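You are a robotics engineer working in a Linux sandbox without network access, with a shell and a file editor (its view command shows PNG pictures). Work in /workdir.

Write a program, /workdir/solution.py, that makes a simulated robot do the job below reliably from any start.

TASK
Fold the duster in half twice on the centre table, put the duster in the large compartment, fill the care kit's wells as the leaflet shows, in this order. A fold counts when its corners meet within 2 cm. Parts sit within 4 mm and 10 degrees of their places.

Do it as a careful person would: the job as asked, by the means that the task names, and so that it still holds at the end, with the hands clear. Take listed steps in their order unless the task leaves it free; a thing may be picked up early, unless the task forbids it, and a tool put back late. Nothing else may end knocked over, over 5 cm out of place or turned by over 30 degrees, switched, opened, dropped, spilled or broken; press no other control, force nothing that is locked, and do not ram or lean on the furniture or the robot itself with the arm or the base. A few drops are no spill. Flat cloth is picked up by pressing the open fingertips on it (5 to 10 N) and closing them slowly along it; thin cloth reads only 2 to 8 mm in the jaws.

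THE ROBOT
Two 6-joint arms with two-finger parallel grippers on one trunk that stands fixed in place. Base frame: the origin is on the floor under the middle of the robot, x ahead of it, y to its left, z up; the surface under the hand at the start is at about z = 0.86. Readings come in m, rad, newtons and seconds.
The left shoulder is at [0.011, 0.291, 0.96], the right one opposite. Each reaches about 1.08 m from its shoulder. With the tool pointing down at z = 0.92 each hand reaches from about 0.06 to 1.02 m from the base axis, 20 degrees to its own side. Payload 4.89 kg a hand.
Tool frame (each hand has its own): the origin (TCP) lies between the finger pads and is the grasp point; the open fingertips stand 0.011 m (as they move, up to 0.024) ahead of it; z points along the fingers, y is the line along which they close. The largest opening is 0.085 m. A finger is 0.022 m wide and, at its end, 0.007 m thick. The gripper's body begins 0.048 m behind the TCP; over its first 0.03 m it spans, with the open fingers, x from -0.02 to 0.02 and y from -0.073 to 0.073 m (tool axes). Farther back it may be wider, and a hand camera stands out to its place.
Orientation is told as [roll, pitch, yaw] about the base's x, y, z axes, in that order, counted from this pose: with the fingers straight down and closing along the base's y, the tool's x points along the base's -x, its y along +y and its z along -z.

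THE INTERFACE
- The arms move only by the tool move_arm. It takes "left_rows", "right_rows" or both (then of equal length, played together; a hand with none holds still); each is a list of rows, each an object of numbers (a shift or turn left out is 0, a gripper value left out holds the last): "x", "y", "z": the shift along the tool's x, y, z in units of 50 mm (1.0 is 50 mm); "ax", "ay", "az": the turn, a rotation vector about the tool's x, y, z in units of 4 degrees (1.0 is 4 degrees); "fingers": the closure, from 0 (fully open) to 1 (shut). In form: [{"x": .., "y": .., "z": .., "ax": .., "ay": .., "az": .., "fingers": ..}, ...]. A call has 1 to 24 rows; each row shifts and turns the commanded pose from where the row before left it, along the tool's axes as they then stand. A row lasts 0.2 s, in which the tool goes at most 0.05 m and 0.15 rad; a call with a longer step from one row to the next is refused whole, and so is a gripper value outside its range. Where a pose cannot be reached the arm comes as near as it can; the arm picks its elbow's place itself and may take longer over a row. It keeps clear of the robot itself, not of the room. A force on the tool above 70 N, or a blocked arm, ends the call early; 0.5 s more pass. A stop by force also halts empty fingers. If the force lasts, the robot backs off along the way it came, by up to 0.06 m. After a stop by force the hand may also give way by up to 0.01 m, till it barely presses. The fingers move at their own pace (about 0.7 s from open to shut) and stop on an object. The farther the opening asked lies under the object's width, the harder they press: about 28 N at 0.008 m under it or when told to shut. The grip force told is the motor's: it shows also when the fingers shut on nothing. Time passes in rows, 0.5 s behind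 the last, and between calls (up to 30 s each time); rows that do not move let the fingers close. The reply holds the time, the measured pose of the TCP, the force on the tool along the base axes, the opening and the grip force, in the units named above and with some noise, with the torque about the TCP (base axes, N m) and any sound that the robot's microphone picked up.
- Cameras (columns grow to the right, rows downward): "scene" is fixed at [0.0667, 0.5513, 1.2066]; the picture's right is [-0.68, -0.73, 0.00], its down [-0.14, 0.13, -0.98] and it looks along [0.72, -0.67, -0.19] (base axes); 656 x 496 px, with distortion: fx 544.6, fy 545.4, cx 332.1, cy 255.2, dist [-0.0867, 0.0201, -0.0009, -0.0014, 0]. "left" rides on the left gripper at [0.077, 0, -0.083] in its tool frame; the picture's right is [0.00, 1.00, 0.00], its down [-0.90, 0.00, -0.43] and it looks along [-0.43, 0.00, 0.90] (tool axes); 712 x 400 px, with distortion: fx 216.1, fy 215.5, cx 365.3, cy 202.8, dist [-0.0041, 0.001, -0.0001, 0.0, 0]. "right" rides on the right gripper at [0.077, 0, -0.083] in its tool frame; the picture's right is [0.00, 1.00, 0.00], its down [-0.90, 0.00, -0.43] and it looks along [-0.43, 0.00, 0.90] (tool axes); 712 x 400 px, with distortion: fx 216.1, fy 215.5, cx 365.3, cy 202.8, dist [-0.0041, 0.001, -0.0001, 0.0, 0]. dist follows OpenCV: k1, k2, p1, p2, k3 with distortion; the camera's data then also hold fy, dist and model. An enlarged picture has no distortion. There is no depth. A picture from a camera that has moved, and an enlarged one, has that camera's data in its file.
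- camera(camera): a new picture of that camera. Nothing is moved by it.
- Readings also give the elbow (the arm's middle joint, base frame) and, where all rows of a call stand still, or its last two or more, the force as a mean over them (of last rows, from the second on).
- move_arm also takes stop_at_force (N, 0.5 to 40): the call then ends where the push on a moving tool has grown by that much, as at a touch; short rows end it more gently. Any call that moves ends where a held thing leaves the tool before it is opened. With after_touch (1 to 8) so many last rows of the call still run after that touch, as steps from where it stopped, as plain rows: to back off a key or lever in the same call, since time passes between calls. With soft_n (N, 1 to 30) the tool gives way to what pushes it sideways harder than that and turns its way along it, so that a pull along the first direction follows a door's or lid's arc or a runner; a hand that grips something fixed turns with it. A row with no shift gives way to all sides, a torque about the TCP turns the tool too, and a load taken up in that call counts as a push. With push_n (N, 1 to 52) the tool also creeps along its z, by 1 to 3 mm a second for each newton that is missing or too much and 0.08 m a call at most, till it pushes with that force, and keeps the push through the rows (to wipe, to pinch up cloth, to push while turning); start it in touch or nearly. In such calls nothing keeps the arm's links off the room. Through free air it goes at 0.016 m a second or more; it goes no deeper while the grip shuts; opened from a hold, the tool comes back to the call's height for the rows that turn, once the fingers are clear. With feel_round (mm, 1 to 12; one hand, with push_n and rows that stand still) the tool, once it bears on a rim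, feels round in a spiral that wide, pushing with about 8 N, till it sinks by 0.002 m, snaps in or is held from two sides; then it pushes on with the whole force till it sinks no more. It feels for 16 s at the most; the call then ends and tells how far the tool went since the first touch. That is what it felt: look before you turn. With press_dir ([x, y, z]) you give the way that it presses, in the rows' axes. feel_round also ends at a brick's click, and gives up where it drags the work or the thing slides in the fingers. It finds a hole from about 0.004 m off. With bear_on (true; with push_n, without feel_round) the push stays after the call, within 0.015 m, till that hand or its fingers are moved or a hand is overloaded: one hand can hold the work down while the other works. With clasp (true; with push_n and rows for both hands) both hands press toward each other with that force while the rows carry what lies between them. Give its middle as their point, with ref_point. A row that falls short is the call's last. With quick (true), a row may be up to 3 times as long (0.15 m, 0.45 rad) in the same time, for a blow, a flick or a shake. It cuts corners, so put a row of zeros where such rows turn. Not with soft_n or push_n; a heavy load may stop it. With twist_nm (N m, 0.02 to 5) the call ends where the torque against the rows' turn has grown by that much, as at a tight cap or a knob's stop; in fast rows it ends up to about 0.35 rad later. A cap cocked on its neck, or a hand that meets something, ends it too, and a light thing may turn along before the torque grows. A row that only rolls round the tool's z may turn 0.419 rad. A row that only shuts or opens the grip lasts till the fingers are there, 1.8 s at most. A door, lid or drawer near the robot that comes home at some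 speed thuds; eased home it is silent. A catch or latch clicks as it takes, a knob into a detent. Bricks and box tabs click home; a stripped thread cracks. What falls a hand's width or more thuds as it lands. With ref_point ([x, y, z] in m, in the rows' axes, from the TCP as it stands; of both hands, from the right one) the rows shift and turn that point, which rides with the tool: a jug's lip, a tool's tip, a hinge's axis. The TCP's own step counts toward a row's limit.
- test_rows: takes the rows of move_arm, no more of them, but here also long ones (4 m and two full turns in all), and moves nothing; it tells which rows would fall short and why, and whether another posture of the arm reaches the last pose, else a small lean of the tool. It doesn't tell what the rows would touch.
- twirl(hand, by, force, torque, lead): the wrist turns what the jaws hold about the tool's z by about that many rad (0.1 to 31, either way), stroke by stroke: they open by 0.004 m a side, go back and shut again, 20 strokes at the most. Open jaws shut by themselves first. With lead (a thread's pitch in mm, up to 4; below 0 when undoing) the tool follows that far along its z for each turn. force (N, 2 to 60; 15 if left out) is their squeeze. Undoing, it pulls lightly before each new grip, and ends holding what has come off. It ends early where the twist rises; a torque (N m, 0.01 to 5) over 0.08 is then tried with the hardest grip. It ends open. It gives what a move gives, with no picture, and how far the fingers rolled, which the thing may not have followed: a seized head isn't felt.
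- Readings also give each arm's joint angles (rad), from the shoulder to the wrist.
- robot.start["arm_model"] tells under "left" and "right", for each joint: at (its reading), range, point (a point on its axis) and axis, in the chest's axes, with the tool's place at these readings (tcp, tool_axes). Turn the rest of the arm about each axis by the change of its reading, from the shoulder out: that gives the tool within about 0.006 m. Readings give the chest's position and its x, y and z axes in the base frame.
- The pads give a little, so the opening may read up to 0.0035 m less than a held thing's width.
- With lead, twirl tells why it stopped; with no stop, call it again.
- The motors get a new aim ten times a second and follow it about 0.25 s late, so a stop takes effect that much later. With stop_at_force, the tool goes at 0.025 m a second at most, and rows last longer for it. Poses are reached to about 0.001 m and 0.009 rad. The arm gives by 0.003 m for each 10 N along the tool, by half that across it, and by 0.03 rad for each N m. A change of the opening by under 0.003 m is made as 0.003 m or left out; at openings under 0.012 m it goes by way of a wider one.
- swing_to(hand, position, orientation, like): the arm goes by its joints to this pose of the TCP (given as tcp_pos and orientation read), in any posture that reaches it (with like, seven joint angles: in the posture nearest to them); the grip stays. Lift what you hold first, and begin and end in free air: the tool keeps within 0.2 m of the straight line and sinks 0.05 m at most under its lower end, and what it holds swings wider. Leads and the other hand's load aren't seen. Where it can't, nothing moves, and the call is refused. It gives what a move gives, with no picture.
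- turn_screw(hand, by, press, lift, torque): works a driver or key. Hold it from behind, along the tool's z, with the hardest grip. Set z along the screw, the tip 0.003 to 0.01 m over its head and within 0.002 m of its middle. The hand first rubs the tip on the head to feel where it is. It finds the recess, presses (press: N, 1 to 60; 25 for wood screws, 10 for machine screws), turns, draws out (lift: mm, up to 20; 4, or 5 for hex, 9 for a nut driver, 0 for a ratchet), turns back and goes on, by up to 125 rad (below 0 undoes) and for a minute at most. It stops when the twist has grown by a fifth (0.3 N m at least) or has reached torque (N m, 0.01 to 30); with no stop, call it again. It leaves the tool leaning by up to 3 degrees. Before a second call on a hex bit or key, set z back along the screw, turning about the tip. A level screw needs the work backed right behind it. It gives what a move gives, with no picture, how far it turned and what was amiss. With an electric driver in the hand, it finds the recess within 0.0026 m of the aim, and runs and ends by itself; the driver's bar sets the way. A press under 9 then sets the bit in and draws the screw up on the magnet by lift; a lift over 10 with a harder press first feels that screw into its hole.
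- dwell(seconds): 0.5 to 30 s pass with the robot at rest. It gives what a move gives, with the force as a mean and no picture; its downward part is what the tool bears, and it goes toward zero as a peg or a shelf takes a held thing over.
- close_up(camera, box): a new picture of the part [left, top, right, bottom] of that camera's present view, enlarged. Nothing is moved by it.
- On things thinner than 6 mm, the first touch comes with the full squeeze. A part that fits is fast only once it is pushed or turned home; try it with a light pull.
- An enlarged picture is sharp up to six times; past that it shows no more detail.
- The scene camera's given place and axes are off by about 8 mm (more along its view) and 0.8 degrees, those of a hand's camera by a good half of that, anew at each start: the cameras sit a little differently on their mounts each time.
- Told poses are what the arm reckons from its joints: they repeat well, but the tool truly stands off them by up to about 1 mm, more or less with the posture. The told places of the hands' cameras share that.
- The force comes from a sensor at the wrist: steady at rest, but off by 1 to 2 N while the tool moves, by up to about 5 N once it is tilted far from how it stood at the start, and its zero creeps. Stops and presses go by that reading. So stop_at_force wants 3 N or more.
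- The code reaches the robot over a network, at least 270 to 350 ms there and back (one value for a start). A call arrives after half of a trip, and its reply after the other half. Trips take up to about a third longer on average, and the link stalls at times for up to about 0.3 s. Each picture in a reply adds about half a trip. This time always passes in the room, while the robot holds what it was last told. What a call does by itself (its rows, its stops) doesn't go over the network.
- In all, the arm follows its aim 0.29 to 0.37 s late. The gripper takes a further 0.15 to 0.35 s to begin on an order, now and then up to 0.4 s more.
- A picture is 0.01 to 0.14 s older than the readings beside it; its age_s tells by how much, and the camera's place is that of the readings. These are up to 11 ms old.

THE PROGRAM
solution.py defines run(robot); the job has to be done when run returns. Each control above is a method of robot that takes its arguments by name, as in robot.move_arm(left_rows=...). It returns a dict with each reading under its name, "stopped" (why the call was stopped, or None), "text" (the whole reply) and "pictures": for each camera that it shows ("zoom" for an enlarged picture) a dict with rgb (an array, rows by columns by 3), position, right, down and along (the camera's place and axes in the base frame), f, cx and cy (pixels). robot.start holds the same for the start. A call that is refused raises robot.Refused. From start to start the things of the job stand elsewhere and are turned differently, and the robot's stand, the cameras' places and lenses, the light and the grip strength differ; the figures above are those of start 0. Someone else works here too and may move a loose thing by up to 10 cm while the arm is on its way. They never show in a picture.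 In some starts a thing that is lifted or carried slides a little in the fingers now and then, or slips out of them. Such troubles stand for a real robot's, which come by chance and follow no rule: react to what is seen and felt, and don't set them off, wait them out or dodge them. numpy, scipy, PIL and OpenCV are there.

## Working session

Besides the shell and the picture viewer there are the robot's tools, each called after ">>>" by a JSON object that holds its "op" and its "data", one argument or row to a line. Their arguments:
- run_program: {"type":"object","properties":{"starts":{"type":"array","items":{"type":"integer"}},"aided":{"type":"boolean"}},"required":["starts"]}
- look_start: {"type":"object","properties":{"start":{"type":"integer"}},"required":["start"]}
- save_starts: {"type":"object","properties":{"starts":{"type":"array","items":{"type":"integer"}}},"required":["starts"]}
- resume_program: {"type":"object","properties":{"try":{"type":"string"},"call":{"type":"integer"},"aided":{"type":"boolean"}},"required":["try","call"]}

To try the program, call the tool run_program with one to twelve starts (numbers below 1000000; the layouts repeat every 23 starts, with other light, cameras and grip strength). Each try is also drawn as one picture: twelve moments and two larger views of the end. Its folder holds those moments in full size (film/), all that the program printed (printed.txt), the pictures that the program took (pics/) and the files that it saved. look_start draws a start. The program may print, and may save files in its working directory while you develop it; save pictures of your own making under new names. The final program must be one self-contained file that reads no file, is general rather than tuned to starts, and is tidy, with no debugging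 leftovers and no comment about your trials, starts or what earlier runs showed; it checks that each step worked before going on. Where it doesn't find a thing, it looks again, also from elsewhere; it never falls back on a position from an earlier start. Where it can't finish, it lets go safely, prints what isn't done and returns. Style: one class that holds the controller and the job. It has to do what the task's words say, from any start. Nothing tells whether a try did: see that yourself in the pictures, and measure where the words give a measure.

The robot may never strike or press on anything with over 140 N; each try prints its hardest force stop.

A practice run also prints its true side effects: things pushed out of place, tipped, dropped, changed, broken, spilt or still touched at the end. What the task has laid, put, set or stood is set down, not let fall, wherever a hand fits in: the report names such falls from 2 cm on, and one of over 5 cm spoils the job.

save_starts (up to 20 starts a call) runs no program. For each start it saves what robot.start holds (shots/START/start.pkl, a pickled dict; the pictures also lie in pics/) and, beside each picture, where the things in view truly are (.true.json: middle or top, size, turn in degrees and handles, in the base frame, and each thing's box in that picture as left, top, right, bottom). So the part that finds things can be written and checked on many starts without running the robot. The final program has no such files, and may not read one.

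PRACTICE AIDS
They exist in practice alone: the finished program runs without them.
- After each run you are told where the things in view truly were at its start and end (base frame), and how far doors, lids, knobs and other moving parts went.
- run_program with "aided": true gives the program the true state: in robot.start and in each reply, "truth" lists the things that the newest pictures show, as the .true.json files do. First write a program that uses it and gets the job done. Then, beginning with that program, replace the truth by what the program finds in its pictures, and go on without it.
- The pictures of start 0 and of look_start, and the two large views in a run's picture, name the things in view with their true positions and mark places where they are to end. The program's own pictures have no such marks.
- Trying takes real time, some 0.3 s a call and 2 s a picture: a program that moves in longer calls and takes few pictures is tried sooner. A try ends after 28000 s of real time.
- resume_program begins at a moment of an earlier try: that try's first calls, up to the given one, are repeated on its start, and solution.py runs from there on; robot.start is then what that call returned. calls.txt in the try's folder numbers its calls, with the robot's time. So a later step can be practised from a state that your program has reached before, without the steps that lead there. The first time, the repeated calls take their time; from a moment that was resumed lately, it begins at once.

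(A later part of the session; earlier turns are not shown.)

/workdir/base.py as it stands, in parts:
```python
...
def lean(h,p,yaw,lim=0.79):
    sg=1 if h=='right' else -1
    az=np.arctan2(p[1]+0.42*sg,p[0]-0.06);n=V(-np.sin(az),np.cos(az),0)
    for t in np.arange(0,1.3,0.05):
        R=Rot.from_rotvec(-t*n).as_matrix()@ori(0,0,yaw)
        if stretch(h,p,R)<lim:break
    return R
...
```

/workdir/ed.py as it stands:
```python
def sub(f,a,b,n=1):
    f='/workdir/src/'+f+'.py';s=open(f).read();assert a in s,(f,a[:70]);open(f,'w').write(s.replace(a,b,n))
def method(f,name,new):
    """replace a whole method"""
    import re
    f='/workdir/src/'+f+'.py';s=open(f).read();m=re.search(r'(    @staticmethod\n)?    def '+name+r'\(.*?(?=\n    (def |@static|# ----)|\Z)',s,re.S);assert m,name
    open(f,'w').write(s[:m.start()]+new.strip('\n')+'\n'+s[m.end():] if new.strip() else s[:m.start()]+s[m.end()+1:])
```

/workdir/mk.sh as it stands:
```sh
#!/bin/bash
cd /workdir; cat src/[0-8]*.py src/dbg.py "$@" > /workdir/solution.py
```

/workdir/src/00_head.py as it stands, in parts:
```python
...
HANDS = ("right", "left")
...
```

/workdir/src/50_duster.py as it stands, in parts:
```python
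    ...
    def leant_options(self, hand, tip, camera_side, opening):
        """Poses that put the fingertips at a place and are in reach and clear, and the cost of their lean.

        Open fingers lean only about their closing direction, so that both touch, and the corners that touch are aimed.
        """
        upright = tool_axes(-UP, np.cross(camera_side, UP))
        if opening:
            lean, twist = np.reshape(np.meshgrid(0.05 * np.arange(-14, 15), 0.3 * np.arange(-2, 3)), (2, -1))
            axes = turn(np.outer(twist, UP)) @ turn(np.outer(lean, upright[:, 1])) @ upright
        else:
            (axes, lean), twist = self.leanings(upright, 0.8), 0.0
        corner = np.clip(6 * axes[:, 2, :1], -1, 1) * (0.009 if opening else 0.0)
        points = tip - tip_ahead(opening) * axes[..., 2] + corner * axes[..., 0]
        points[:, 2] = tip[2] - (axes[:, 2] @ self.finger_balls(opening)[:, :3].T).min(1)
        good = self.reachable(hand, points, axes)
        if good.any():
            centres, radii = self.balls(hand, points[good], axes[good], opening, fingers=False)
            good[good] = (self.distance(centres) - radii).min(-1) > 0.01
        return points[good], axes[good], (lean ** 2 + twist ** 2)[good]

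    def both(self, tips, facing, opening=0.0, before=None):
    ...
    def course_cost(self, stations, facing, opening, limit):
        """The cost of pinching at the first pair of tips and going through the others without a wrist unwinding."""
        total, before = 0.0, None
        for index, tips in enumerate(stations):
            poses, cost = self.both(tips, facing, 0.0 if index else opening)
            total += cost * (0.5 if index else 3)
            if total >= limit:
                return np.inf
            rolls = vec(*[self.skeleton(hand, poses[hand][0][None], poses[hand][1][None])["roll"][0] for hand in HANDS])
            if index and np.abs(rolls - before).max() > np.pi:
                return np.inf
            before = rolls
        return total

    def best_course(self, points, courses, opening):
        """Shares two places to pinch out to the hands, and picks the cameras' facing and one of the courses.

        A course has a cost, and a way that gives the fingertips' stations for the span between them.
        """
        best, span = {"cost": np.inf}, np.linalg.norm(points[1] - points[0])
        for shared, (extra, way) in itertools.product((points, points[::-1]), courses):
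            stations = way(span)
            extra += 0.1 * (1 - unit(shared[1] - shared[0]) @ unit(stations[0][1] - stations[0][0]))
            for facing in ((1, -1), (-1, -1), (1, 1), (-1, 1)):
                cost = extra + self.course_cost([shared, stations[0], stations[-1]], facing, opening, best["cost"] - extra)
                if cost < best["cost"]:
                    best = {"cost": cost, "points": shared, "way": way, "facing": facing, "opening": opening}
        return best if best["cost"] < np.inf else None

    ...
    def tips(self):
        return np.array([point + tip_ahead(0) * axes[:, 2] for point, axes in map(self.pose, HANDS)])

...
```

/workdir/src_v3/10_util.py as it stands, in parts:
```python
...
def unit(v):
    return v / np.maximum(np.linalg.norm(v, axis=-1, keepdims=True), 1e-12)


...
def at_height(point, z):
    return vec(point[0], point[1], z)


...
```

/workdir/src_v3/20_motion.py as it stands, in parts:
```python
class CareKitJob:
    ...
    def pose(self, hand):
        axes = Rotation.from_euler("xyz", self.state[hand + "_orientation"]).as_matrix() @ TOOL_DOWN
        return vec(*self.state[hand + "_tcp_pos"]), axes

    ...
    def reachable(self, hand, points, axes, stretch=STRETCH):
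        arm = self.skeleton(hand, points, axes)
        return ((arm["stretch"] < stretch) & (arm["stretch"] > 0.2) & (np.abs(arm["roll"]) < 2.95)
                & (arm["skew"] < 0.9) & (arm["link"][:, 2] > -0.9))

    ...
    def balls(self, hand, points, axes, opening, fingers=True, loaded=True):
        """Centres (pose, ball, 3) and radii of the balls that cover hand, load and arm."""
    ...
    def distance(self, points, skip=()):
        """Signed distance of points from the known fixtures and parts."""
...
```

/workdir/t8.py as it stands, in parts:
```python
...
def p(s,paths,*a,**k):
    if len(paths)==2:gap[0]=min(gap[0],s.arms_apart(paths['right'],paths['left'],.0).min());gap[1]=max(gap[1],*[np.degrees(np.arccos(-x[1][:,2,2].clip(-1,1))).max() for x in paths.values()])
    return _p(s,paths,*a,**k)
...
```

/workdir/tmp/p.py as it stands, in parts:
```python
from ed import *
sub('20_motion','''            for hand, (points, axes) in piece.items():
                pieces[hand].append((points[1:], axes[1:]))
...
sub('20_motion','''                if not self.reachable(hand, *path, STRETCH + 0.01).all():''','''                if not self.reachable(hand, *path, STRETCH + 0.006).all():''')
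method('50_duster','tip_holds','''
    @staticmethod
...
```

```bash
cd /workdir; cat > tmp/a.py <<'E'
from ed import *
method('20_motion','arms_apart','''
    @staticmethod
    def gap_between(first, second):
        """The gap between two sets of balls (centres, radii), pose by pose."""
        (a, ra), (b, rb) = first, second
        squares = np.sum(a * a, -1)[:, :, None] + np.sum(b * b, -1)[:, None] - 2 * a @ b.transpose(0, 2, 1)
        return (np.sqrt(np.maximum(squares, 0)) - ra[:, None] - rb).min((1, 2))

    def arms_apart(self, right, left, opening=0.04):
        """The gap between the two arms for pairs of poses."""
        return self.gap_between(*(self.balls(hand, *poses, opening, fingers=False) for hand, poses in zip(HANDS, (right, left))))
''')
sub('50_duster','''        good = self.reachable(hand, points, axes)
        if good.any():
            centres, radii = self.balls(hand, points[good], axes[good], opening, fingers=False)
            good[good] = (self.distance(centres) - radii).min(-1) > 0.01
        return points[good], axes[good], (lean ** 2 + twist ** 2)[good]
''','''        centres, radii = self.balls(hand, points, axes, opening, fingers=False)
        good = self.reachable(hand, points, axes) & ((self.distance(centres) - radii).min(-1) > 0.01)
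        return {"points": points, "axes": axes, "centres": centres.astype(np.float32), "radii": radii.astype(np.float32),
                "cost": np.where(good, lean ** 2 + twist ** 2, np.inf)}
''')
sub('50_duster','"""Poses that put the fingertips at a place and are in reach and clear, and the cost of their lean.','"""Poses that put the fingertips at a place, their balls, and the cost of those that are in reach and clear.')
method('50_duster','both','''
    def both(self, tips, facing, opening=0.0, before=None, limit=1.5):
        """The least leant poses for the hands at two tips, with the cameras facing along their line, and the cost.

        Poses that point like those before are preferred.
        """
        line = unit(at_height(tips[1] - tips[0], 0))
        options = [self.leant_options(hand, tip, way * line, opening) for hand, tip, way in zip(HANDS, tips, facing)]
        cost = np.add.outer(*[option["cost"] + (np.sum((option["axes"][..., 2] - before[hand][1][:, 2]) ** 2, -1) if before else 0)
                              for hand, option in zip(HANDS, options)])
        order = np.argsort(cost, axis=None)[:np.sum(cost < limit)]
        for chunk in filter(len, np.split(order, range(10, len(order), 200))):
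            pairs = np.unravel_index(chunk, cost.shape)
            apart = self.gap_between(*[(option["centres"][picks], option["radii"]) for option, picks in zip(options, pairs)]) > 0.012
            if apart.any():
                best = tuple(picks[np.argmax(apart)] for picks in pairs)
                return {hand: (option["points"][pick], option["axes"][pick]) for hand, option, pick in zip(HANDS, options, best)}, cost[best]
        return None, np.inf
''')
sub('50_duster','''            poses, cost = self.both(tips, facing, 0.0 if index else opening)
            total += cost * (0.5 if index else 3)
            if total >= limit:
''','''            weight = 0.5 if index else 3.0
            poses, cost = self.both(tips, facing, 0.0 if index else opening, limit=min((limit - total) / weight, 1.0))
            total += weight * cost
            if poses is None:
''')
sub('50_duster','for facing in ((1, -1), (-1, -1), (1, 1), (-1, 1)):','for facing in ((1, -1), (-1, -1), (1, 1), (-1, 1))[::1 if span > 0.17 else -1]:')
E
PYTHONPATH=.:$PYTHONPATH python3 tmp/a.py; ./mk.sh e12.py; python3 t8.py 3 8 11 14 19 7 4 2>/dev/null
```

```text
3 [ 0.779 -0.22   0.   ]
   SPREAD edge True 0.41 0.01 (1, -1)  0.0 pressed [0. 0.] down [6. 0.] [290.  55.  14.]  gap 0.052 lean 10  1.8s
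   FOLD 1 0.0 (1, -1) line [0. 1. 0.]  pressed [0. 0.] down [0. 0.] [165.  55.  13.]  gap 0.052 lean 9  2.1s
   FOLD 2 0.63 (-1, 1) line [-1.  0.  0.]  pressed [ 0. 23.] down [11. 11.] [165.  55.  16.]  gap 0.012 lean 23  2.5s
   STOW 0.47 (-1, 1) away [ 1. -0.  0.]  pressed [14. 14.] down [11. 17.] [ 291. -203.   33.]  gap 0.016 lean 22  4.0s
8 [ 0.779 -0.17   0.   ]
   SPREAD edge True 0.41 0.02 (1, -1)  0.0 pressed [0. 0.] down [11.  0.] [290.  55.  15.]  gap 0.052 lean 21  1.5s
   FOLD 1 0.0 (1, -1) line [0. 1. 0.]  pressed [0. 0.] down [0. 0.] [165.  55.  13.]  gap 0.052 lean 14  1.8s
   FOLD 2 0.88 (-1, 1) line [1. 0. 0.]  pressed [17. 14.] down [17. 11.] [165.  55.  16.]  gap 0.012 lean 23  2.2s
   STOW 0.46 (-1, 1) away [ 1. -0.  0.]  pressed [14. 14.] down [11. 17.] [ 291. -203.   33.]  gap 0.016 lean 22  3.6s
11 [ 0.829 -0.32   0.   ]
   SPREAD edge True 0.41 0.01 (1, -1)  0.0 pressed [0. 0.] down [6. 0.] [290.  55.  14.]  gap 0.052 lean 21  1.8s
   FOLD 1 0.0 (1, -1) line [0. 1. 0.]  pressed [0. 0.] down [nan  0.] [165.  55.  13.]  gap 0.052 lean 9  2.1s
   FOLD 2 0.59 (-1, 1) line [1. 0. 0.]  pressed [ 9. 20.] down [11. 17.] [165.  55.  15.]  gap 0.012 lean 20  2.5s
   STOW 0.66 (-1, 1) away [1. 0. 0.]  pressed [14. 14.] down [ 0. 40.] [ 291. -203.   31.]  gap 0.016 lean 43  4.1s
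14 [ 0.829 -0.12   0.   ]
   SPREAD edge True 0.41 0.13 (1, -1)  0.0 pressed [0. 0.] down [29.  0.] [290.  55.  19.]  gap 0.046 lean 41  1.2s
   FOLD 1 0.19 (1, -1) line [0. 1. 0.]  pressed [14.  0.] down [ 6. nan] [165.  55.  14.]  gap 0.045 lean 30  1.5s
   FOLD 2 0.88 (-1, 1) line [1. 0. 0.]  pressed [14. 17.] down [17. 11.] [165.  55.  16.]  gap -0.005 lean 29  1.9s
   STOW 0.46 (-1, 1) away [ 1. -0.  0.]  pressed [14. 14.] down [17. 11.] [ 291. -203.   34.]  gap 0.012 lean 17  3.2s
19 [ 0.879 -0.22   0.   ]
   SPREAD edge True 0.41 0.12 (1, -1)  0.0 pressed [0. 0.] down [29.  0.] [290.  55.  19.]  gap 0.052 lean 32  1.3s
   FOLD 1 0.07 (1, -1) line [0. 1. 0.]  pressed [9. 0.] down [6. 0.] [165.  55.  14.]  gap 0.039 lean 30  1.6s
   FOLD 2 0.88 (-1, 1) line [1. 0. 0.]  pressed [17. 14.] down [17. 11.] [165.  55.  16.]  gap 0.009 lean 23  2.0s
   STOW 0.6 (-1, 1) away [ 1. -0.  0.]  pressed [14. 14.] down [ 6. 34.] [ 291. -203.   32.]  gap 0.016 lean 38  3.4s
7 [ 0.879 -0.17   0.   ]
   SPREAD edge True 0.41 0.18 (1, -1)  0.0 pressed [0. 0.] down [34.  0.] [290.  55.  20.]  gap 0.052 lean 35  1.3s
   FOLD 1 0.37 (1, -1) line [0. 1. 0.]  pressed [20.  0.] down [6. 0.] [165.  55.  14.]  gap 0.040 lean 32  1.6s
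   FOLD 2 1.08 (-1, -1) line [1. 0. 0.]  pressed [14. 26.] down [17. 23.] [165.  55.  16.]  gap 0.008 lean 26  2.0s
   STOW 0.56 (-1, 1) away [ 1. -0.  0.]  pressed [14. 14.] down [11. 29.] [ 291. -203.   34.]  gap 0.011 lean 32  3.4s
4 [ 0.779 -0.12   0.   ]
   SPREAD edge True 0.41 0.05 (1, -1)  0.0 pressed [0. 0.] down [17.  0.] [290.  55.  16.]  gap 0.052 lean 30  1.5s
   FOLD 1 0.0 (1, -1) line [0. 1. 0.]  pressed [0. 0.] down [0. 0.] [165.  55.  13.]  gap 0.052 lean 21  1.7s
   FOLD 2 0.88 (-1, 1) line [1. 0. 0.]  pressed [17. 14.] down [11. 17.] [165.  55.  15.]  gap -0.014 lean 23  2.1s
   STOW 0.46 (-1, 1) away [ 1. -0.  0.]  pressed [14. 14.] down [11. 17.] [ 291. -203.   33.]  gap 0.016 lean 17  3.5s
```

>>> {"op": "run_program", "data": {
  "starts": [3,4,5,7,10,11,16,17,18,19,21,27],
  "aided": true
}}

```text
start 3: the program ran to its end; ended at 932 s after 323 calls; force stops 0; side effects: none; picture: runs/018_start3/film.png
truly, at the start (base frame, m): duster middle [0.721, 0.187, 0.88], its own corners [[0.745, 0.075, 0.861], [0.758, 0.176, 0.861], [0.703, 0.295, 0.861], [0.69, 0.108, 0.866]], 20% lying open; centre table top [1.015, 0.1, 0.86], turned 90.0 degrees; large compartment top [0.779, -0.161, 0.875], turned -90.0 degrees; polish bottle middle [0.634, -0.091, 0.92], turned -128.0 degrees; fret oil bottle middle [0.583, -0.156, 0.901], turned -32.0 degrees; dusting brush middle [0.648, -0.257, 0.906], turned 173.0 degrees; guitar slide middle [0.689, -0.01, 0.899], turned 139.0 degrees; bridge pin tube middle [0.615, -0.371, 0.895], turned -116.0 degrees; lube stick middle [0.71, -0.454, 0.883], turned -13.0 degrees; pick tin middle [0.628, -0.308, 0.887], turned 108.0 degrees; wax pot middle [0.556, -0.406, 0.875],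 turned -93.0 degrees; packing work board middle [0.745, -0.22, 0.865], turned -90.0 degrees; care kit case middle [0.779, -0.22, 0.883], turned -90.0 degrees
truly, at the end (base frame, m): duster middle [0.802, -0.156, 0.881], its own corners [[0.749, -0.084, 0.881], [0.736, -0.094, 0.891], [0.733, -0.08, 0.879], [0.743, -0.079, 0.876]], 25% lying open; centre table top [1.015, 0.1, 0.86], turned 90.0 degrees; large compartment top [0.779, -0.161, 0.875], turned -90.0 degrees; polish bottle middle [0.634, -0.091, 0.92], turned -128.0 degrees; fret oil bottle middle [0.583, -0.156, 0.901], turned -32.0 degrees; dusting brush middle [0.648, -0.257, 0.906], turned 173.0 degrees; guitar slide middle [0.645, -0.185, 0.899], turned 129.0 degrees; bridge pin tube middle [0.615, -0.371, 0.895], turned -116.0 degrees; lube stick middle [0.71, -0.454, 0.883], turned -13.0 degrees; pick tin middle [0.628, -0.308, 0.887], turned 108.0 degrees; wax pot middle [0.556, -0.406, 0.875], turned -93.0 degrees; care kit case middle [0.779, -0.22, 0.883], turned -90.0 degrees; packing work board middle [0.745, -0.22, 0.865], turned -90.0 degrees; guitar lead middle [1.122, -0.127, 0.876]; care kit leaflet middle [1.164, 0.072, 0.993], turned -90.0 degrees
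truly, parts that move: gummed tape dispenser lever turns from 0 (shut) to 40 (open) degrees: -0 at the start, -0 to -0 on the way, -0 at the end; guitar high e string slides from 0 (shut) to 4 (open) mm: -0 at the start, -0 to -0 on the way, -0 at the end

start 4: the program ran to its end; ended at 704 s after 260 calls; force stops 0; side effects: none; picture: runs/018_start4/film.png
truly, at the start (base frame, m): duster middle [0.703, 0.336, 0.882], its own corners [[0.735, 0.224, 0.861], [0.737, 0.336, 0.861], [0.687, 0.45, 0.861], [0.682, 0.276, 0.877]], 18% lying open; centre table top [1.015, 0.2, 0.86], turned 90.0 degrees; large compartment top [0.779, -0.061, 0.875], turned -90.0 degrees; polish bottle middle [0.618, -0.189, 0.92], turned 168.0 degrees; fret oil bottle middle [0.642, 0.043, 0.911], turned -139.0 degrees; dusting brush middle [0.633, -0.039, 0.906], turned -90.0 degrees; guitar slide middle [0.633, -0.093, 0.899], turned -90.0 degrees; bridge pin tube middle [0.584, -0.041, 0.885], turned -100.0 degrees; lube stick middle [0.586, -0.137, 0.883], turned -4.0 degrees; pick tin middle [0.603, -0.332, 0.887], turned -68.0 degrees; wax pot middle [0.643, -0.138, 0.888], turned -98.0 degrees; care kit case middle [0.779, -0.12, 0.883], turned -90.0 degrees; packing work board middle [0.745, -0.12, 0.865], turned -90.0 degrees
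truly, at the end (base frame, m): duster middle [0.788, 0.348, 0.866], its own corners [[0.838, 0.16, 0.883], [0.634, 0.314, 0.871], [0.863, 0.41, 0.863], [0.695, 0.38, 0.863]], 50% lying open; centre table top [1.015, 0.2, 0.86], turned 90.0 degrees; large compartment top [0.779, -0.061, 0.875], turned -90.0 degrees; polish bottle middle [0.618, -0.189, 0.92], turned 168.0 degrees; fret oil bottle middle [0.645, -0.268, 0.911], turned -159.0 degrees; dusting brush middle [0.633, -0.039, 0.906], turned -90.0 degrees; guitar slide middle [0.633, -0.093, 0.899], turned -90.0 degrees; bridge pin tube middle [0.584, -0.041, 0.885], turned -100.0 degrees; lube stick middle [0.586, -0.137, 0.883], turned -4.0 degrees; pick tin middle [0.603, -0.332, 0.887], turned -68.0 degrees; wax pot middle [0.643, -0.138, 0.888], turned -99.0 degrees; care kit leaflet middle [1.164, 0.172, 0.993], turned -90.0 degrees; packing work board middle [0.745, -0.12, 0.865], turned -90.0 degrees; care kit case middle [0.779, -0.12, 0.883], turned -90.0 degrees; guitar lead middle [1.122, -0.027, 0.876]; gummed tape dispenser middle [0.828, 0.76, 0.951], turned -180.0 degrees
truly, parts that move: gummed tape dispenser lever turns from 0 (shut) to 40 (open) degrees: -0 at the start, -0 to -0 on the way, -0 at the end; guitar g tuning peg turns from -360 (shut) to 360 (open) degrees: 0 at the start, 0 to 0 on the way, 0 at the end; guitar b tuning peg turns from -360 (shut) to 360 (open) degrees: 0 at the start, 0 to 0 on the way, 0 at the end; guitar high e tuning peg turns from -360 (shut) to 360 (open) degrees: 0 at the start, 0 to 0 on the way, 0 at the end

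start 5: the program ran to its end; ended at 677 s after 238 calls; force stops 0; side effects: none; picture: runs/018_start5/film.png
truly, at the start (base frame, m): duster middle [0.758, 0.214, 0.881], its own corners [[0.78, 0.102, 0.861], [0.782, 0.223, 0.861], [0.742, 0.324, 0.861], [0.747, 0.164, 0.88]], 17% lying open; centre table top [1.015, 0.1, 0.86], turned 90.0 degrees; large compartment top [0.779, -0.161, 0.875], turned -90.0 degrees; polish bottle middle [0.686, -0.009, 0.92], turned -47.0 degrees; fret oil bottle middle [0.602, -0.101, 0.911], turned -40.0 degrees; dusting brush middle [0.645, -0.146, 0.906], turned -169.0 degrees; guitar slide middle [0.605, -0.189, 0.899], turned -22.0 degrees; bridge pin tube middle [0.568, -0.272, 0.871], turned -90.0 degrees; lube stick middle [0.69, -0.411, 0.893], turned 40.0 degrees; pick tin middle [0.633, -0.353, 0.887], turned -90.0 degrees; wax pot middle [0.636, -0.48, 0.875], turned -4.0 degrees; packing work board middle [0.745, -0.22, 0.865], turned -90.0 degrees; care kit case middle [0.779, -0.22, 0.883], turned -90.0 degrees
truly, at the end (base frame, m): duster middle [0.807, -0.156, 0.881], its own corners [[0.737, -0.083, 0.876], [0.737, -0.093, 0.88], [0.77, -0.067, 0.888], [0.746, -0.082, 0.876]], 26% lying open; centre table top [1.015, 0.1, 0.86], turned 90.0 degrees; large compartment top [0.779, -0.161, 0.875], turned -90.0 degrees; polish bottle middle [0.643, -0.248, 0.92], turned -47.0 degrees; fret oil bottle middle [0.602, -0.101, 0.911], turned -40.0 degrees; dusting brush middle [0.653, -0.145, 0.896], turned -157.0 degrees; guitar slide middle [0.605, -0.189, 0.899], turned -22.0 degrees; bridge pin tube middle [0.568, -0.272, 0.871], turned -90.0 degrees; lube stick middle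 [0.69, -0.411, 0.893], turned 40.0 degrees; pick tin middle [0.633, -0.353, 0.887], turned -90.0 degrees; wax pot middle [0.636, -0.48, 0.875], turned -4.0 degrees; care kit case middle [0.779, -0.22, 0.883], turned -90.0 degrees; packing work board middle [0.745, -0.22, 0.865], turned -90.0 degrees; guitar lead middle [1.122, -0.127, 0.876]; care kit leaflet middle [1.164, 0.072, 0.993], turned -90.0 degrees
truly, parts that move: gummed tape dispenser lever turns from 0 (shut) to 40 (open) degrees: -0 at the start, -0 to -0 on the way, -0 at the end; guitar high e string slides from 0 (shut) to 4 (open) mm: -0 at the start, -0 to -0 on the way, -0 at the end

start 7: the program ran to its end; ended at 696 s after 248 calls; force stops 0; side effects: none; picture: runs/018_start7/film.png
truly, at the start (base frame, m): duster middle [0.884, 0.284, 0.883], its own corners [[0.87, 0.176, 0.861], [0.928, 0.256, 0.861], [0.911, 0.379, 0.861], [0.819, 0.235, 0.861]], 18% lying open; centre table top [1.115, 0.15, 0.86], turned 90.0 degrees; large compartment top [0.879, -0.111, 0.875], turned -90.0 degrees; polish bottle middle [0.733, 0.026, 0.92], turned -90.0 degrees; fret oil bottle middle [0.681, -0.196, 0.901], turned -124.0 degrees; dusting brush middle [0.711, -0.076, 0.906], turned 20.0 degrees; guitar slide middle [0.729, -0.309, 0.899], turned 88.0 degrees; bridge pin tube middle [0.719, -0.034, 0.895], turned 0.0 degrees; lube stick middle [0.775, -0.382, 0.893], turned 38.0 degrees; pick tin middle [0.733, -0.26, 0.887], turned -114.0 degrees; wax pot middle [0.679, -0.363, 0.875], turned -92.0 degrees
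truly, at the end (base frame, m): duster middle [0.848, 0.209, 0.863], its own corners [[0.938, 0.366, 0.867], [0.938, 0.084, 0.879], [0.719, 0.053, 0.869], [0.7, 0.34, 0.87]], 86% lying open; centre table top [1.115, 0.15, 0.86], turned 90.0 degrees; large compartment top [0.879, -0.111, 0.875], turned -90.0 degrees; polish bottle middle [0.732, -0.148, 0.92], turned -80.0 degrees; fret oil bottle middle [0.681, -0.196, 0.901], turned -124.0 degrees; dusting brush middle [0.711, -0.076, 0.906], turned 20.0 degrees; guitar slide middle [0.729, -0.309, 0.899], turned 88.0 degrees; bridge pin tube middle [0.719, -0.034, 0.895], turned 0.0 degrees; lube stick middle [0.775, -0.382, 0.893], turned 38.0 degrees; pick tin middle [0.733, -0.26, 0.887], turned -114.0 degrees; wax pot middle [0.679, -0.363, 0.875], turned -92.0 degrees; gummed tape dispenser middle [0.928, 0.71, 0.951], turned -180.0 degrees; gummed tape dispenser lever middle [0.991, 0.642, 1.072], turned to -0.0 degrees (shut 0.0, open 40.0); packing work board middle [0.845, -0.17, 0.865], turned -90.0 degrees; care kit leaflet middle [1.264, 0.122, 0.993], turned -90.0 degrees; care kit case middle [0.879, -0.17, 0.883], turned -90.0 degrees
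truly, parts that move: gummed tape dispenser lever turns from 0 (shut) to 40 (open) degrees: -0 at the start, -0 to -0 on the way, -0 at the end; guitar high e string slides from 0 (shut) to 4 (open) mm: -0 at the start, -0 to -0 on the way, -0 at the end; guitar b string slides from 0 (shut) to 4 (open) mm: -0 at the start, -0 to -0 on the way, -0 at the end

start 10: the program ran to its end; ended at 721 s after 258 calls; force stops 0; side effects: none; picture: runs/018_start10/film.png
truly, at the start (base frame, m): duster middle [0.768, 0.151, 0.88], its own corners [[0.771, 0.037, 0.861], [0.812, 0.13, 0.861], [0.779, 0.263, 0.861], [0.719, 0.065, 0.87]], 23% lying open; centre table top [1.015, 0.0, 0.86], turned 90.0 degrees; large compartment top [0.779, -0.261, 0.875], turned -90.0 degrees; polish bottle middle [0.65, -0.117, 0.92], turned 81.0 degrees; fret oil bottle middle [0.618, -0.353, 0.911], turned 161.0 degrees; dusting brush middle [0.633, -0.239, 0.906], turned -90.0 degrees; guitar slide middle [0.729, -0.122, 0.899], turned -103.0 degrees; bridge pin tube middle [0.585, -0.266, 0.885], turned 97.0 degrees; lube stick middle [0.602, -0.426, 0.893], turned 23.0 degrees; pick tin middle [0.707, -0.53, 0.887], turned 145.0 degrees; wax pot middle [0.636, -0.577, 0.875], turned 6.0 degrees; packing work board middle [0.745, -0.32, 0.865], turned -90.0 degrees; care kit case middle [0.779, -0.32, 0.883], turned -90.0 degrees
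truly, at the end (base frame, m): duster middle [0.802, -0.25, 0.882], its own corners [[0.749, -0.166, 0.88], [0.748, -0.171, 0.876], [0.73, -0.186, 0.876], [0.733, -0.194, 0.885]], 26% lying open; centre table top [1.015, 0.0, 0.86], turned 90.0 degrees; large compartment top [0.779, -0.261, 0.875], turned -90.0 degrees; polish bottle middle [0.661, -0.294, 0.908], turned 70.0 degrees; fret oil bottle middle [0.618, -0.353, 0.911], turned 161.0 degrees; dusting brush middle [0.656, -0.243, 0.897], turned -88.0 degrees; guitar slide middle [0.642, -0.492, 0.899], turned -133.0 degrees; bridge pin tube middle [0.585, -0.266, 0.885], turned 97.0 degrees; lube stick middle [0.602, -0.426, 0.893], turned 24.0 degrees; pick tin middle [0.707, -0.53, 0.887], turned 145.0 degrees; wax pot middle [0.636, -0.577, 0.875], turned 6.0 degrees; care kit case middle [0.779, -0.32, 0.883], turned -90.0 degrees; packing work board middle [0.745, -0.32, 0.865], turned -90.0 degrees; guitar lead middle [1.122, -0.227, 0.876]; care kit leaflet middle [1.164, -0.028, 0.993], turned -90.0 degrees
truly, parts that move: gummed tape dispenser lever turns from 0 (shut) to 40 (open) degrees: -0 at the start, -0 to -0 on the way, -0 at the end; guitar high e tuning peg turns from -360 (shut) to 360 (open) degrees: 0 at the start, 0 to 0 on the way, 0 at the end; guitar high e string slides from 0 (shut) to 4 (open) mm: -0 at the start, -0 to -0 on the way, -0 at the end

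start 11: the program ran to its end; ended at 729 s after 253 calls; force stops 1, the hardest at 70 N; side effects: none; picture: runs/018_start11/film.png
truly, at the start (base frame, m): duster middle [0.774, 0.129, 0.88], its own corners [[0.857, 0.042, 0.861], [0.834, 0.152, 0.861], [0.751, 0.226, 0.861], [0.748, 0.028, 0.875]], 24% lying open; centre table top [1.065, 0.0, 0.86], turned 90.0 degrees; large compartment top [0.829, -0.261, 0.875], turned -90.0 degrees; polish bottle middle [0.756, -0.116, 0.92], turned 59.0 degrees; fret oil bottle middle [0.653, -0.127, 0.911], turned 9.0 degrees; dusting brush middle [0.688, -0.175, 0.906], turned -85.0 degrees; guitar slide middle [0.648, -0.28, 0.899], turned 91.0 degrees; bridge pin tube middle [0.687, -0.334, 0.895], turned 147.0 degrees; lube stick middle [0.759, -0.517, 0.893], turned -149.0 degrees; pick tin middle [0.677, -0.48, 0.887], turned -171.0 degrees; wax pot middle [0.696, -0.541, 0.888], turned 132.0 degrees; packing work board middle [0.795, -0.32, 0.865], turned -90.0 degrees; care kit case middle [0.829, -0.32, 0.883], turned -90.0 degrees
truly, at the end (base frame, m): duster middle [0.847, -0.255, 0.883], its own corners [[0.782, -0.185, 0.89], [0.785, -0.188, 0.884], [0.773, -0.179, 0.878], [0.795, -0.185, 0.877]], 26% lying open; centre table top [1.065, 0.0, 0.86], turned 90.0 degrees; large compartment top [0.829, -0.261, 0.875], turned -90.0 degrees; polish bottle middle [0.834, -0.516, 0.92], turned 19.0 degrees; fret oil bottle middle [0.682, -0.289, 0.883], turned -23.0 degrees; dusting brush middle [0.688, -0.175, 0.906], turned -85.0 degrees; guitar slide middle [0.614, -0.277, 0.872], turned 90.0 degrees; bridge pin tube middle [0.687, -0.334, 0.895], turned 147.0 degrees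; lube stick middle [0.759, -0.517, 0.893], turned -149.0 degrees; pick tin middle [0.677, -0.48, 0.887], turned -171.0 degrees; wax pot middle [0.696, -0.541, 0.888], turned 132.0 degrees; care kit case middle [0.829, -0.32, 0.883], turned -90.0 degrees; packing work board middle [0.795, -0.32, 0.865], turned -90.0 degrees; guitar lead middle [1.172, -0.227, 0.876]; care kit leaflet middle [1.214, -0.028, 0.993], turned -90.0 degrees
truly, parts that move: gummed tape dispenser lever turns from 0 (shut) to 40 (open) degrees: -0 at the start, -0 to -0 on the way, -0 at the end; guitar g tuning peg turns from -360 (shut) to 360 (open) degrees: 0 at the start, 0 to 0 on the way, 0 at the end; guitar high e tuning peg turns from -360 (shut) to 360 (open) degrees: 0 at the start, 0 to 0 on the way, 0 at the end; guitar high e string slides from 0 (shut) to 4 (open) mm: -0 at the start, -0 to -0 on the way, -0 at the end

start 16: the program ran to its end; ended at 932 s after 333 calls; force stops 0; side effects: none; picture: runs/018_start16/film.png
truly, at the start (base frame, m): duster middle [0.778, 0.281, 0.881], its own corners [[0.826, 0.176, 0.861], [0.818, 0.289, 0.861], [0.737, 0.382, 0.861], [0.752, 0.192, 0.861]], 20% lying open; centre table top [1.065, 0.2, 0.86], turned 90.0 degrees; large compartment top [0.829, -0.061, 0.875], turned -90.0 degrees; polish bottle middle [0.751, 0.087, 0.92], turned -71.0 degrees; fret oil bottle middle [0.649, -0.26, 0.911], turned -75.0 degrees; dusting brush middle [0.655, -0.318, 0.906], turned 55.0 degrees; guitar slide middle [0.655, -0.048, 0.899], turned -151.0 degrees; bridge pin tube middle [0.635, 0.049, 0.885], turned 69.0 degrees; lube stick middle [0.636, -0.154, 0.883], turned -159.0 degrees; pick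 tin middle [0.633, -0.204, 0.882], turned 81.0 degrees; wax pot middle [0.738, -0.336, 0.888], turned 171.0 degrees; packing work board middle [0.795, -0.12, 0.865], turned -90.0 degrees; care kit case middle [0.829, -0.12, 0.883], turned -90.0 degrees
truly, at the end (base frame, m): duster middle [0.911, 0.286, 0.883], its own corners [[0.91, 0.216, 0.861], [0.919, 0.304, 0.862], [0.934, 0.174, 0.865], [0.874, 0.277, 0.861]], 19% lying open; centre table top [1.065, 0.2, 0.86], turned 90.0 degrees; large compartment top [0.829, -0.061, 0.875], turned -90.0 degrees; polish bottle middle [0.68, -0.111, 0.92], turned -91.0 degrees; fret oil bottle middle [0.649, -0.26, 0.911], turned -75.0 degrees; dusting brush middle [0.655, -0.318, 0.906], turned 55.0 degrees; guitar slide middle [0.655, -0.048, 0.899], turned -151.0 degrees; bridge pin tube middle [0.816, -0.312, 0.895], turned 49.0 degrees; lube stick middle [0.636, -0.154, 0.883], turned -159.0 degrees; pick tin middle [0.633, -0.204, 0.882], turned 80.0 degrees; wax pot middle [0.738, -0.336, 0.888], turned 171.0 degrees; gummed tape dispenser lever middle [0.941, 0.692, 1.072], turned to -0.0 degrees (shut 0.0, open 40.0)
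truly, parts that move: gummed tape dispenser lever turns from 0 (shut) to 40 (open) degrees: -0 at the start, -0 to -0 on the way, -0 at the end

start 17: the program ran to its end; ended at 941 s after 331 calls; force stops 0; side effects: none; picture: runs/018_start17/film.png
truly, at the start (base frame, m): duster middle [0.701, 0.211, 0.881], its own corners [[0.729, 0.1, 0.861], [0.75, 0.205, 0.861], [0.69, 0.314, 0.861], [0.686, 0.153, 0.861]], 20% lying open; centre table top [1.015, 0.1, 0.86], turned 90.0 degrees; large compartment top [0.779, -0.161, 0.875], turned -90.0 degrees; polish bottle middle [0.648, -0.016, 0.92], turned 94.0 degrees; fret oil bottle middle [0.715, -0.005, 0.911], turned 65.0 degrees; dusting brush middle [0.641, -0.124, 0.906], turned -7.0 degrees; guitar slide middle [0.636, -0.184, 0.899], turned -131.0 degrees; bridge pin tube middle [0.69, -0.435, 0.895], turned 3.0 degrees; lube stick middle [0.645, -0.077, 0.893], turned -120.0 degrees; pick tin middle [0.632, -0.324, 0.887], turned 124.0 degrees; wax pot middle [0.553, -0.245, 0.875], turned 79.0 degrees; packing work board middle [0.745, -0.22, 0.865], turned -90.0 degrees; care kit case middle [0.779, -0.22, 0.883], turned -90.0 degrees
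truly, at the end (base frame, m): duster middle [0.8, -0.152, 0.88], its own corners [[0.742, -0.07, 0.881], [0.737, -0.079, 0.885], [0.743, -0.08, 0.888], [0.747, -0.072, 0.877]], 26% lying open; centre table top [1.015, 0.1, 0.86], turned 90.0 degrees; large compartment top [0.779, -0.161, 0.875], turned -90.0 degrees; polish bottle middle [0.62, -0.486, 0.91], turned 54.0 degrees; fret oil bottle middle [0.645, -0.246, 0.911], turned 36.0 degrees; dusting brush middle [0.664, -0.128, 0.901], turned -16.0 degrees; guitar slide middle [0.636, -0.184, 0.899], turned -131.0 degrees; bridge pin tube middle [0.69, -0.435, 0.895], turned 3.0 degrees; lube stick middle [0.645, -0.077, 0.893], turned -120.0 degrees; pick tin middle [0.632, -0.324, 0.887], turned 124.0 degrees; wax pot middle [0.553, -0.245, 0.875], turned 79.0 degrees; care kit case middle [0.779, -0.22, 0.883], turned -90.0 degrees; packing work board middle [0.745, -0.22, 0.865], turned -90.0 degrees; guitar lead middle [1.122, -0.127, 0.876]; care kit leaflet middle [1.164, 0.072, 0.993], turned -90.0 degrees
truly, parts that move: gummed tape dispenser lever turns from 0 (shut) to 40 (open) degrees: -0 at the start, -0 to -0 on the way, -0 at the end; guitar high e string slides from 0 (shut) to 4 (open) mm: -0 at the start, -0 to -0 on the way, -0 at the end

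start 18: the program ran to its end; ended at 872 s after 307 calls; force stops 0; side effects: none; picture: runs/018_start18/film.png
truly, at the start (base frame, m): duster middle [0.732, 0.224, 0.883], its own corners [[0.788, 0.129, 0.861], [0.77, 0.244, 0.861], [0.697, 0.314, 0.861], [0.736, 0.16, 0.867]], 19% lying open; centre table top [1.015, 0.1, 0.86], turned 90.0 degrees; large compartment top [0.779, -0.161, 0.875], turned -90.0 degrees; polish bottle middle [0.637, -0.004, 0.92], turned -62.0 degrees; fret oil bottle middle [0.633, -0.084, 0.911], turned -90.0 degrees; dusting brush middle [0.707, -0.414, 0.906], turned -119.0 degrees; guitar slide middle [0.613, -0.169, 0.899], turned -104.0 degrees; bridge pin tube middle [0.616, -0.281, 0.895], turned -81.0 degrees; lube stick middle [0.707, -0.022, 0.893], turned 15.0 degrees; pick tin middle [0.633, -0.353, 0.887], turned -90.0 degrees; wax pot middle [0.606, -0.403, 0.888], turned 177.0 degrees; packing work board middle [0.745, -0.22, 0.865], turned -90.0 degrees
truly, at the end (base frame, m): duster middle [0.806, -0.158, 0.881], its own corners [[0.738, -0.087, 0.889], [0.739, -0.097, 0.887], [0.72, -0.104, 0.88], [0.725, -0.104, 0.877]], 26% lying open; centre table top [1.015, 0.1, 0.86], turned 90.0 degrees; large compartment top [0.779, -0.161, 0.875], turned -90.0 degrees; polish bottle middle [0.643, -0.221, 0.92], turned -42.0 degrees; fret oil bottle middle [0.633, -0.084, 0.911], turned -90.0 degrees; dusting brush middle [0.707, -0.414, 0.906], turned -120.0 degrees; guitar slide middle [0.613, -0.169, 0.899], turned -104.0 degrees; bridge pin tube middle [0.616, -0.281, 0.895], turned -81.0 degrees; lube stick middle [0.786, -0.414, 0.893], turned 15.0 degrees; pick tin middle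 [0.633, -0.353, 0.887], turned -90.0 degrees; wax pot middle [0.606, -0.403, 0.888], turned 177.0 degrees; care kit case middle [0.779, -0.22, 0.883], turned -90.0 degrees; packing work board middle [0.745, -0.22, 0.865], turned -90.0 degrees; guitar lead middle [1.122, -0.127, 0.876]; care kit leaflet middle [1.164, 0.072, 0.993], turned -90.0 degrees
truly, parts that move: gummed tape dispenser lever turns from 0 (shut) to 40 (open) degrees: -0 at the start, -0 to -0 on the way, -0 at the end; guitar g tuning peg turns from -360 (shut) to 360 (open) degrees: 0 at the start, 0 to 0 on the way, 0 at the end; guitar b tuning peg turns from -360 (shut) to 360 (open) degrees: 0 at the start, 0 to 0 on the way, 0 at the end; guitar high e string slides from 0 (shut) to 4 (open) mm: -0 at the start, -0 to -0 on the way, -0 at the end

start 19: the program ran to its end; ended at 759 s after 285 calls; force stops 0; side effects: none; picture: runs/018_start19/film.png
truly, at the start (base frame, m): duster middle [0.786, 0.226, 0.881], its own corners [[0.79, 0.109, 0.861], [0.829, 0.205, 0.861], [0.794, 0.331, 0.861], [0.755, 0.161, 0.878]], 22% lying open; centre table top [1.115, 0.1, 0.86], turned 90.0 degrees; large compartment top [0.879, -0.161, 0.875], turned -90.0 degrees; polish bottle middle [0.733, -0.024, 0.92], turned -90.0 degrees; fret oil bottle middle [0.723, -0.071, 0.911], turned 88.0 degrees; dusting brush middle [0.81, -0.012, 0.906], turned -137.0 degrees; guitar slide middle [0.721, -0.306, 0.899], turned 98.0 degrees; bridge pin tube middle [0.749, -0.204, 0.895], turned -9.0 degrees; lube stick middle [0.687, -0.421, 0.883], turned -115.0 degrees; pick tin middle [0.816, -0.436, 0.887], turned 132.0 degrees; wax pot middle [0.726, -0.482,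 0.875], turned 176.0 degrees; packing work board middle [0.845, -0.22, 0.865], turned -90.0 degrees; care kit case middle [0.879, -0.22, 0.883], turned -90.0 degrees
truly, at the end (base frame, m): duster middle [0.907, -0.156, 0.88], its own corners [[0.845, -0.225, 0.886], [0.824, -0.21, 0.876], [0.827, -0.212, 0.877], [0.824, -0.212, 0.878]], 25% lying open; centre table top [1.115, 0.1, 0.86], turned 90.0 degrees; large compartment top [0.879, -0.161, 0.875], turned -90.0 degrees; polish bottle middle [0.732, -0.138, 0.92], turned -112.0 degrees; fret oil bottle middle [0.723, -0.071, 0.911], turned 88.0 degrees; dusting brush middle [0.743, -0.378, 0.906], turned -167.0 degrees; guitar slide middle [0.721, -0.306, 0.899], turned 98.0 degrees; bridge pin tube middle [0.749, -0.204, 0.895], turned -9.0 degrees; lube stick middle [0.687, -0.421, 0.883], turned -115.0 degrees; pick tin middle [0.816, -0.436, 0.887], turned 132.0 degrees; wax pot middle [0.726, -0.482, 0.875], turned 176.0 degrees; care kit case middle [0.879, -0.22, 0.883], turned -90.0 degrees; packing work board middle [0.845, -0.22, 0.865], turned -90.0 degrees; guitar lead middle [1.222, -0.127, 0.876]
truly, parts that move: gummed tape dispenser lever turns from 0 (shut) to 40 (open) degrees: -0 at the start, -0 to -0 on the way, -0 at the end; guitar g tuning peg turns from -360 (shut) to 360 (open) degrees: 0 at the start, 0 to 0 on the way, 0 at the end; guitar b tuning peg turns from -360 (shut) to 360 (open) degrees: 0 at the start, 0 to 0 on the way, 0 at the end; guitar high e string slides from 0 (shut) to 4 (open) mm: -0 at the start, -0 to -0 on the way, -0 at the end

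start 21: the program ran to its end; ended at 809 s after 286 calls; force stops 0; side effects: none; picture: runs/018_start21/film.png
truly, at the start (base frame, m): duster middle [0.706, 0.252, 0.882], its own corners [[0.671, 0.142, 0.861], [0.744, 0.218, 0.861], [0.753, 0.353, 0.861], [0.657, 0.2, 0.861]], 18% lying open; centre table top [1.015, 0.1, 0.86], turned 90.0 degrees; large compartment top [0.779, -0.161, 0.875], turned -90.0 degrees; polish bottle middle [0.598, -0.014, 0.92], turned 68.0 degrees; fret oil bottle middle [0.714, -0.018, 0.911], turned -43.0 degrees; dusting brush middle [0.63, -0.083, 0.906], turned 53.0 degrees; guitar slide middle [0.598, -0.182, 0.899], turned -8.0 degrees; bridge pin tube middle [0.57, -0.293, 0.871], turned 90.0 degrees; lube stick middle [0.642, -0.34, 0.893], turned 75.0 degrees; pick tin middle [0.712, -0.432, 0.887], turned 6.0 degrees; wax pot middle [0.615, -0.435, 0.888], turned 83.0 degrees; packing work board middle [0.745, -0.22, 0.865], turned -90.0 degrees; care kit case middle [0.779, -0.22, 0.883], turned -90.0 degrees
truly, at the end (base frame, m): duster middle [0.79, -0.144, 0.882], its own corners [[0.755, -0.061, 0.876], [0.747, -0.07, 0.883], [0.71, -0.081, 0.879], [0.711, -0.089, 0.879]], 27% lying open; centre table top [1.015, 0.1, 0.86], turned 90.0 degrees; large compartment top [0.779, -0.161, 0.875], turned -90.0 degrees; polish bottle middle [0.643, -0.138, 0.92], turned 68.0 degrees; fret oil bottle middle [0.643, -0.245, 0.911], turned -63.0 degrees; dusting brush middle [0.63, -0.083, 0.906], turned 53.0 degrees; guitar slide middle [0.598, -0.182, 0.899], turned -8.0 degrees; bridge pin tube middle [0.57, -0.293, 0.871], turned 90.0 degrees; lube stick middle [0.642, -0.34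, 0.893], turned 75.0 degrees; pick tin middle [0.712, -0.432, 0.887], turned 6.0 degrees; wax pot middle [0.615, -0.435, 0.888], turned 83.0 degrees; care kit case middle [0.779, -0.22, 0.883], turned -90.0 degrees; packing work board middle [0.745, -0.22, 0.865], turned -90.0 degrees; guitar lead middle [1.122, -0.127, 0.876]; care kit leaflet middle [1.164, 0.072, 0.993], turned -90.0 degrees
truly, parts that move: gummed tape dispenser lever turns from 0 (shut) to 40 (open) degrees: -0 at the start, -0 to -0 on the way, -0 at the end; guitar high e tuning peg turns from -360 (shut) to 360 (open) degrees: 0 at the start, 0 to 0 on the way, 0 at the end; guitar high e string slides from 0 (shut) to 4 (open) mm: -0 at the start, -0 to -0 on the way, -0 at the end

start 27: the program ran to its end; ended at 823 s after 284 calls; force stops 0; side effects: none; picture: runs/018_start27/film.png
truly, at the start (base frame, m): duster middle [0.703, 0.336, 0.882], its own corners [[0.735, 0.224, 0.861], [0.737, 0.336, 0.861], [0.687, 0.45, 0.861], [0.682, 0.276, 0.877]], 18% lying open; centre table top [1.015, 0.2, 0.86], turned 90.0 degrees; large compartment top [0.779, -0.061, 0.875], turned -90.0 degrees; polish bottle middle [0.618, -0.189, 0.92], turned 168.0 degrees; fret oil bottle middle [0.642, 0.043, 0.911], turned -139.0 degrees; dusting brush middle [0.633, -0.039, 0.906], turned -90.0 degrees; guitar slide middle [0.633, -0.093, 0.899], turned -90.0 degrees; bridge pin tube middle [0.584, -0.041, 0.885], turned -100.0 degrees; lube stick middle [0.586, -0.137, 0.883], turned -4.0 degrees; pick tin middle [0.603, -0.332, 0.887], turned -68.0 degrees; wax pot middle [0.643, -0.138, 0.888], turned -98.0 degrees
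truly, at the end (base frame, m): duster middle [0.809, -0.059, 0.884], its own corners [[0.738, -0.128, 0.883], [0.756, -0.104, 0.906], [0.783, -0.128, 0.877], [0.74, -0.118, 0.876]], 24% lying open; centre table top [1.015, 0.2, 0.86], turned 90.0 degrees; large compartment top [0.779, -0.061, 0.875], turned -90.0 degrees; polish bottle middle [0.618, -0.189, 0.92], turned 168.0 degrees; fret oil bottle middle [0.644, -0.264, 0.911], turned -159.0 degrees; dusting brush middle [0.633, -0.039, 0.906], turned -90.0 degrees; guitar slide middle [0.633, -0.093, 0.899], turned -90.0 degrees; bridge pin tube middle [0.584, -0.041, 0.885], turned -100.0 degrees; lube stick middle [0.586, -0.137, 0.883], turned -4.0 degrees; pick tin middle [0.603, -0.332, 0.887], turned -68.0 degrees; wax pot middle [0.643, -0.138, 0.888], turned -99.0 degrees; care kit case middle [0.779, -0.12, 0.883], turned -90.0 degrees; packing work board middle [0.745, -0.12, 0.865], turned -90.0 degrees; guitar lead middle [1.122, -0.027, 0.876]; care kit leaflet middle [1.164, 0.172, 0.993], turned -90.0 degrees
truly, parts that move: gummed tape dispenser lever turns from 0 (shut) to 40 (open) degrees: -0 at the start, -0 to -0 on the way, -0 at the end; guitar high e tuning peg turns from -360 (shut) to 360 (open) degrees: 0 at the start, 0 to 0 on the way, 0 at the end; guitar high e string slides from 0 (shut) to 4 (open) mm: -0 at the start, -0 to -0 on the way, -0 at the end
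```

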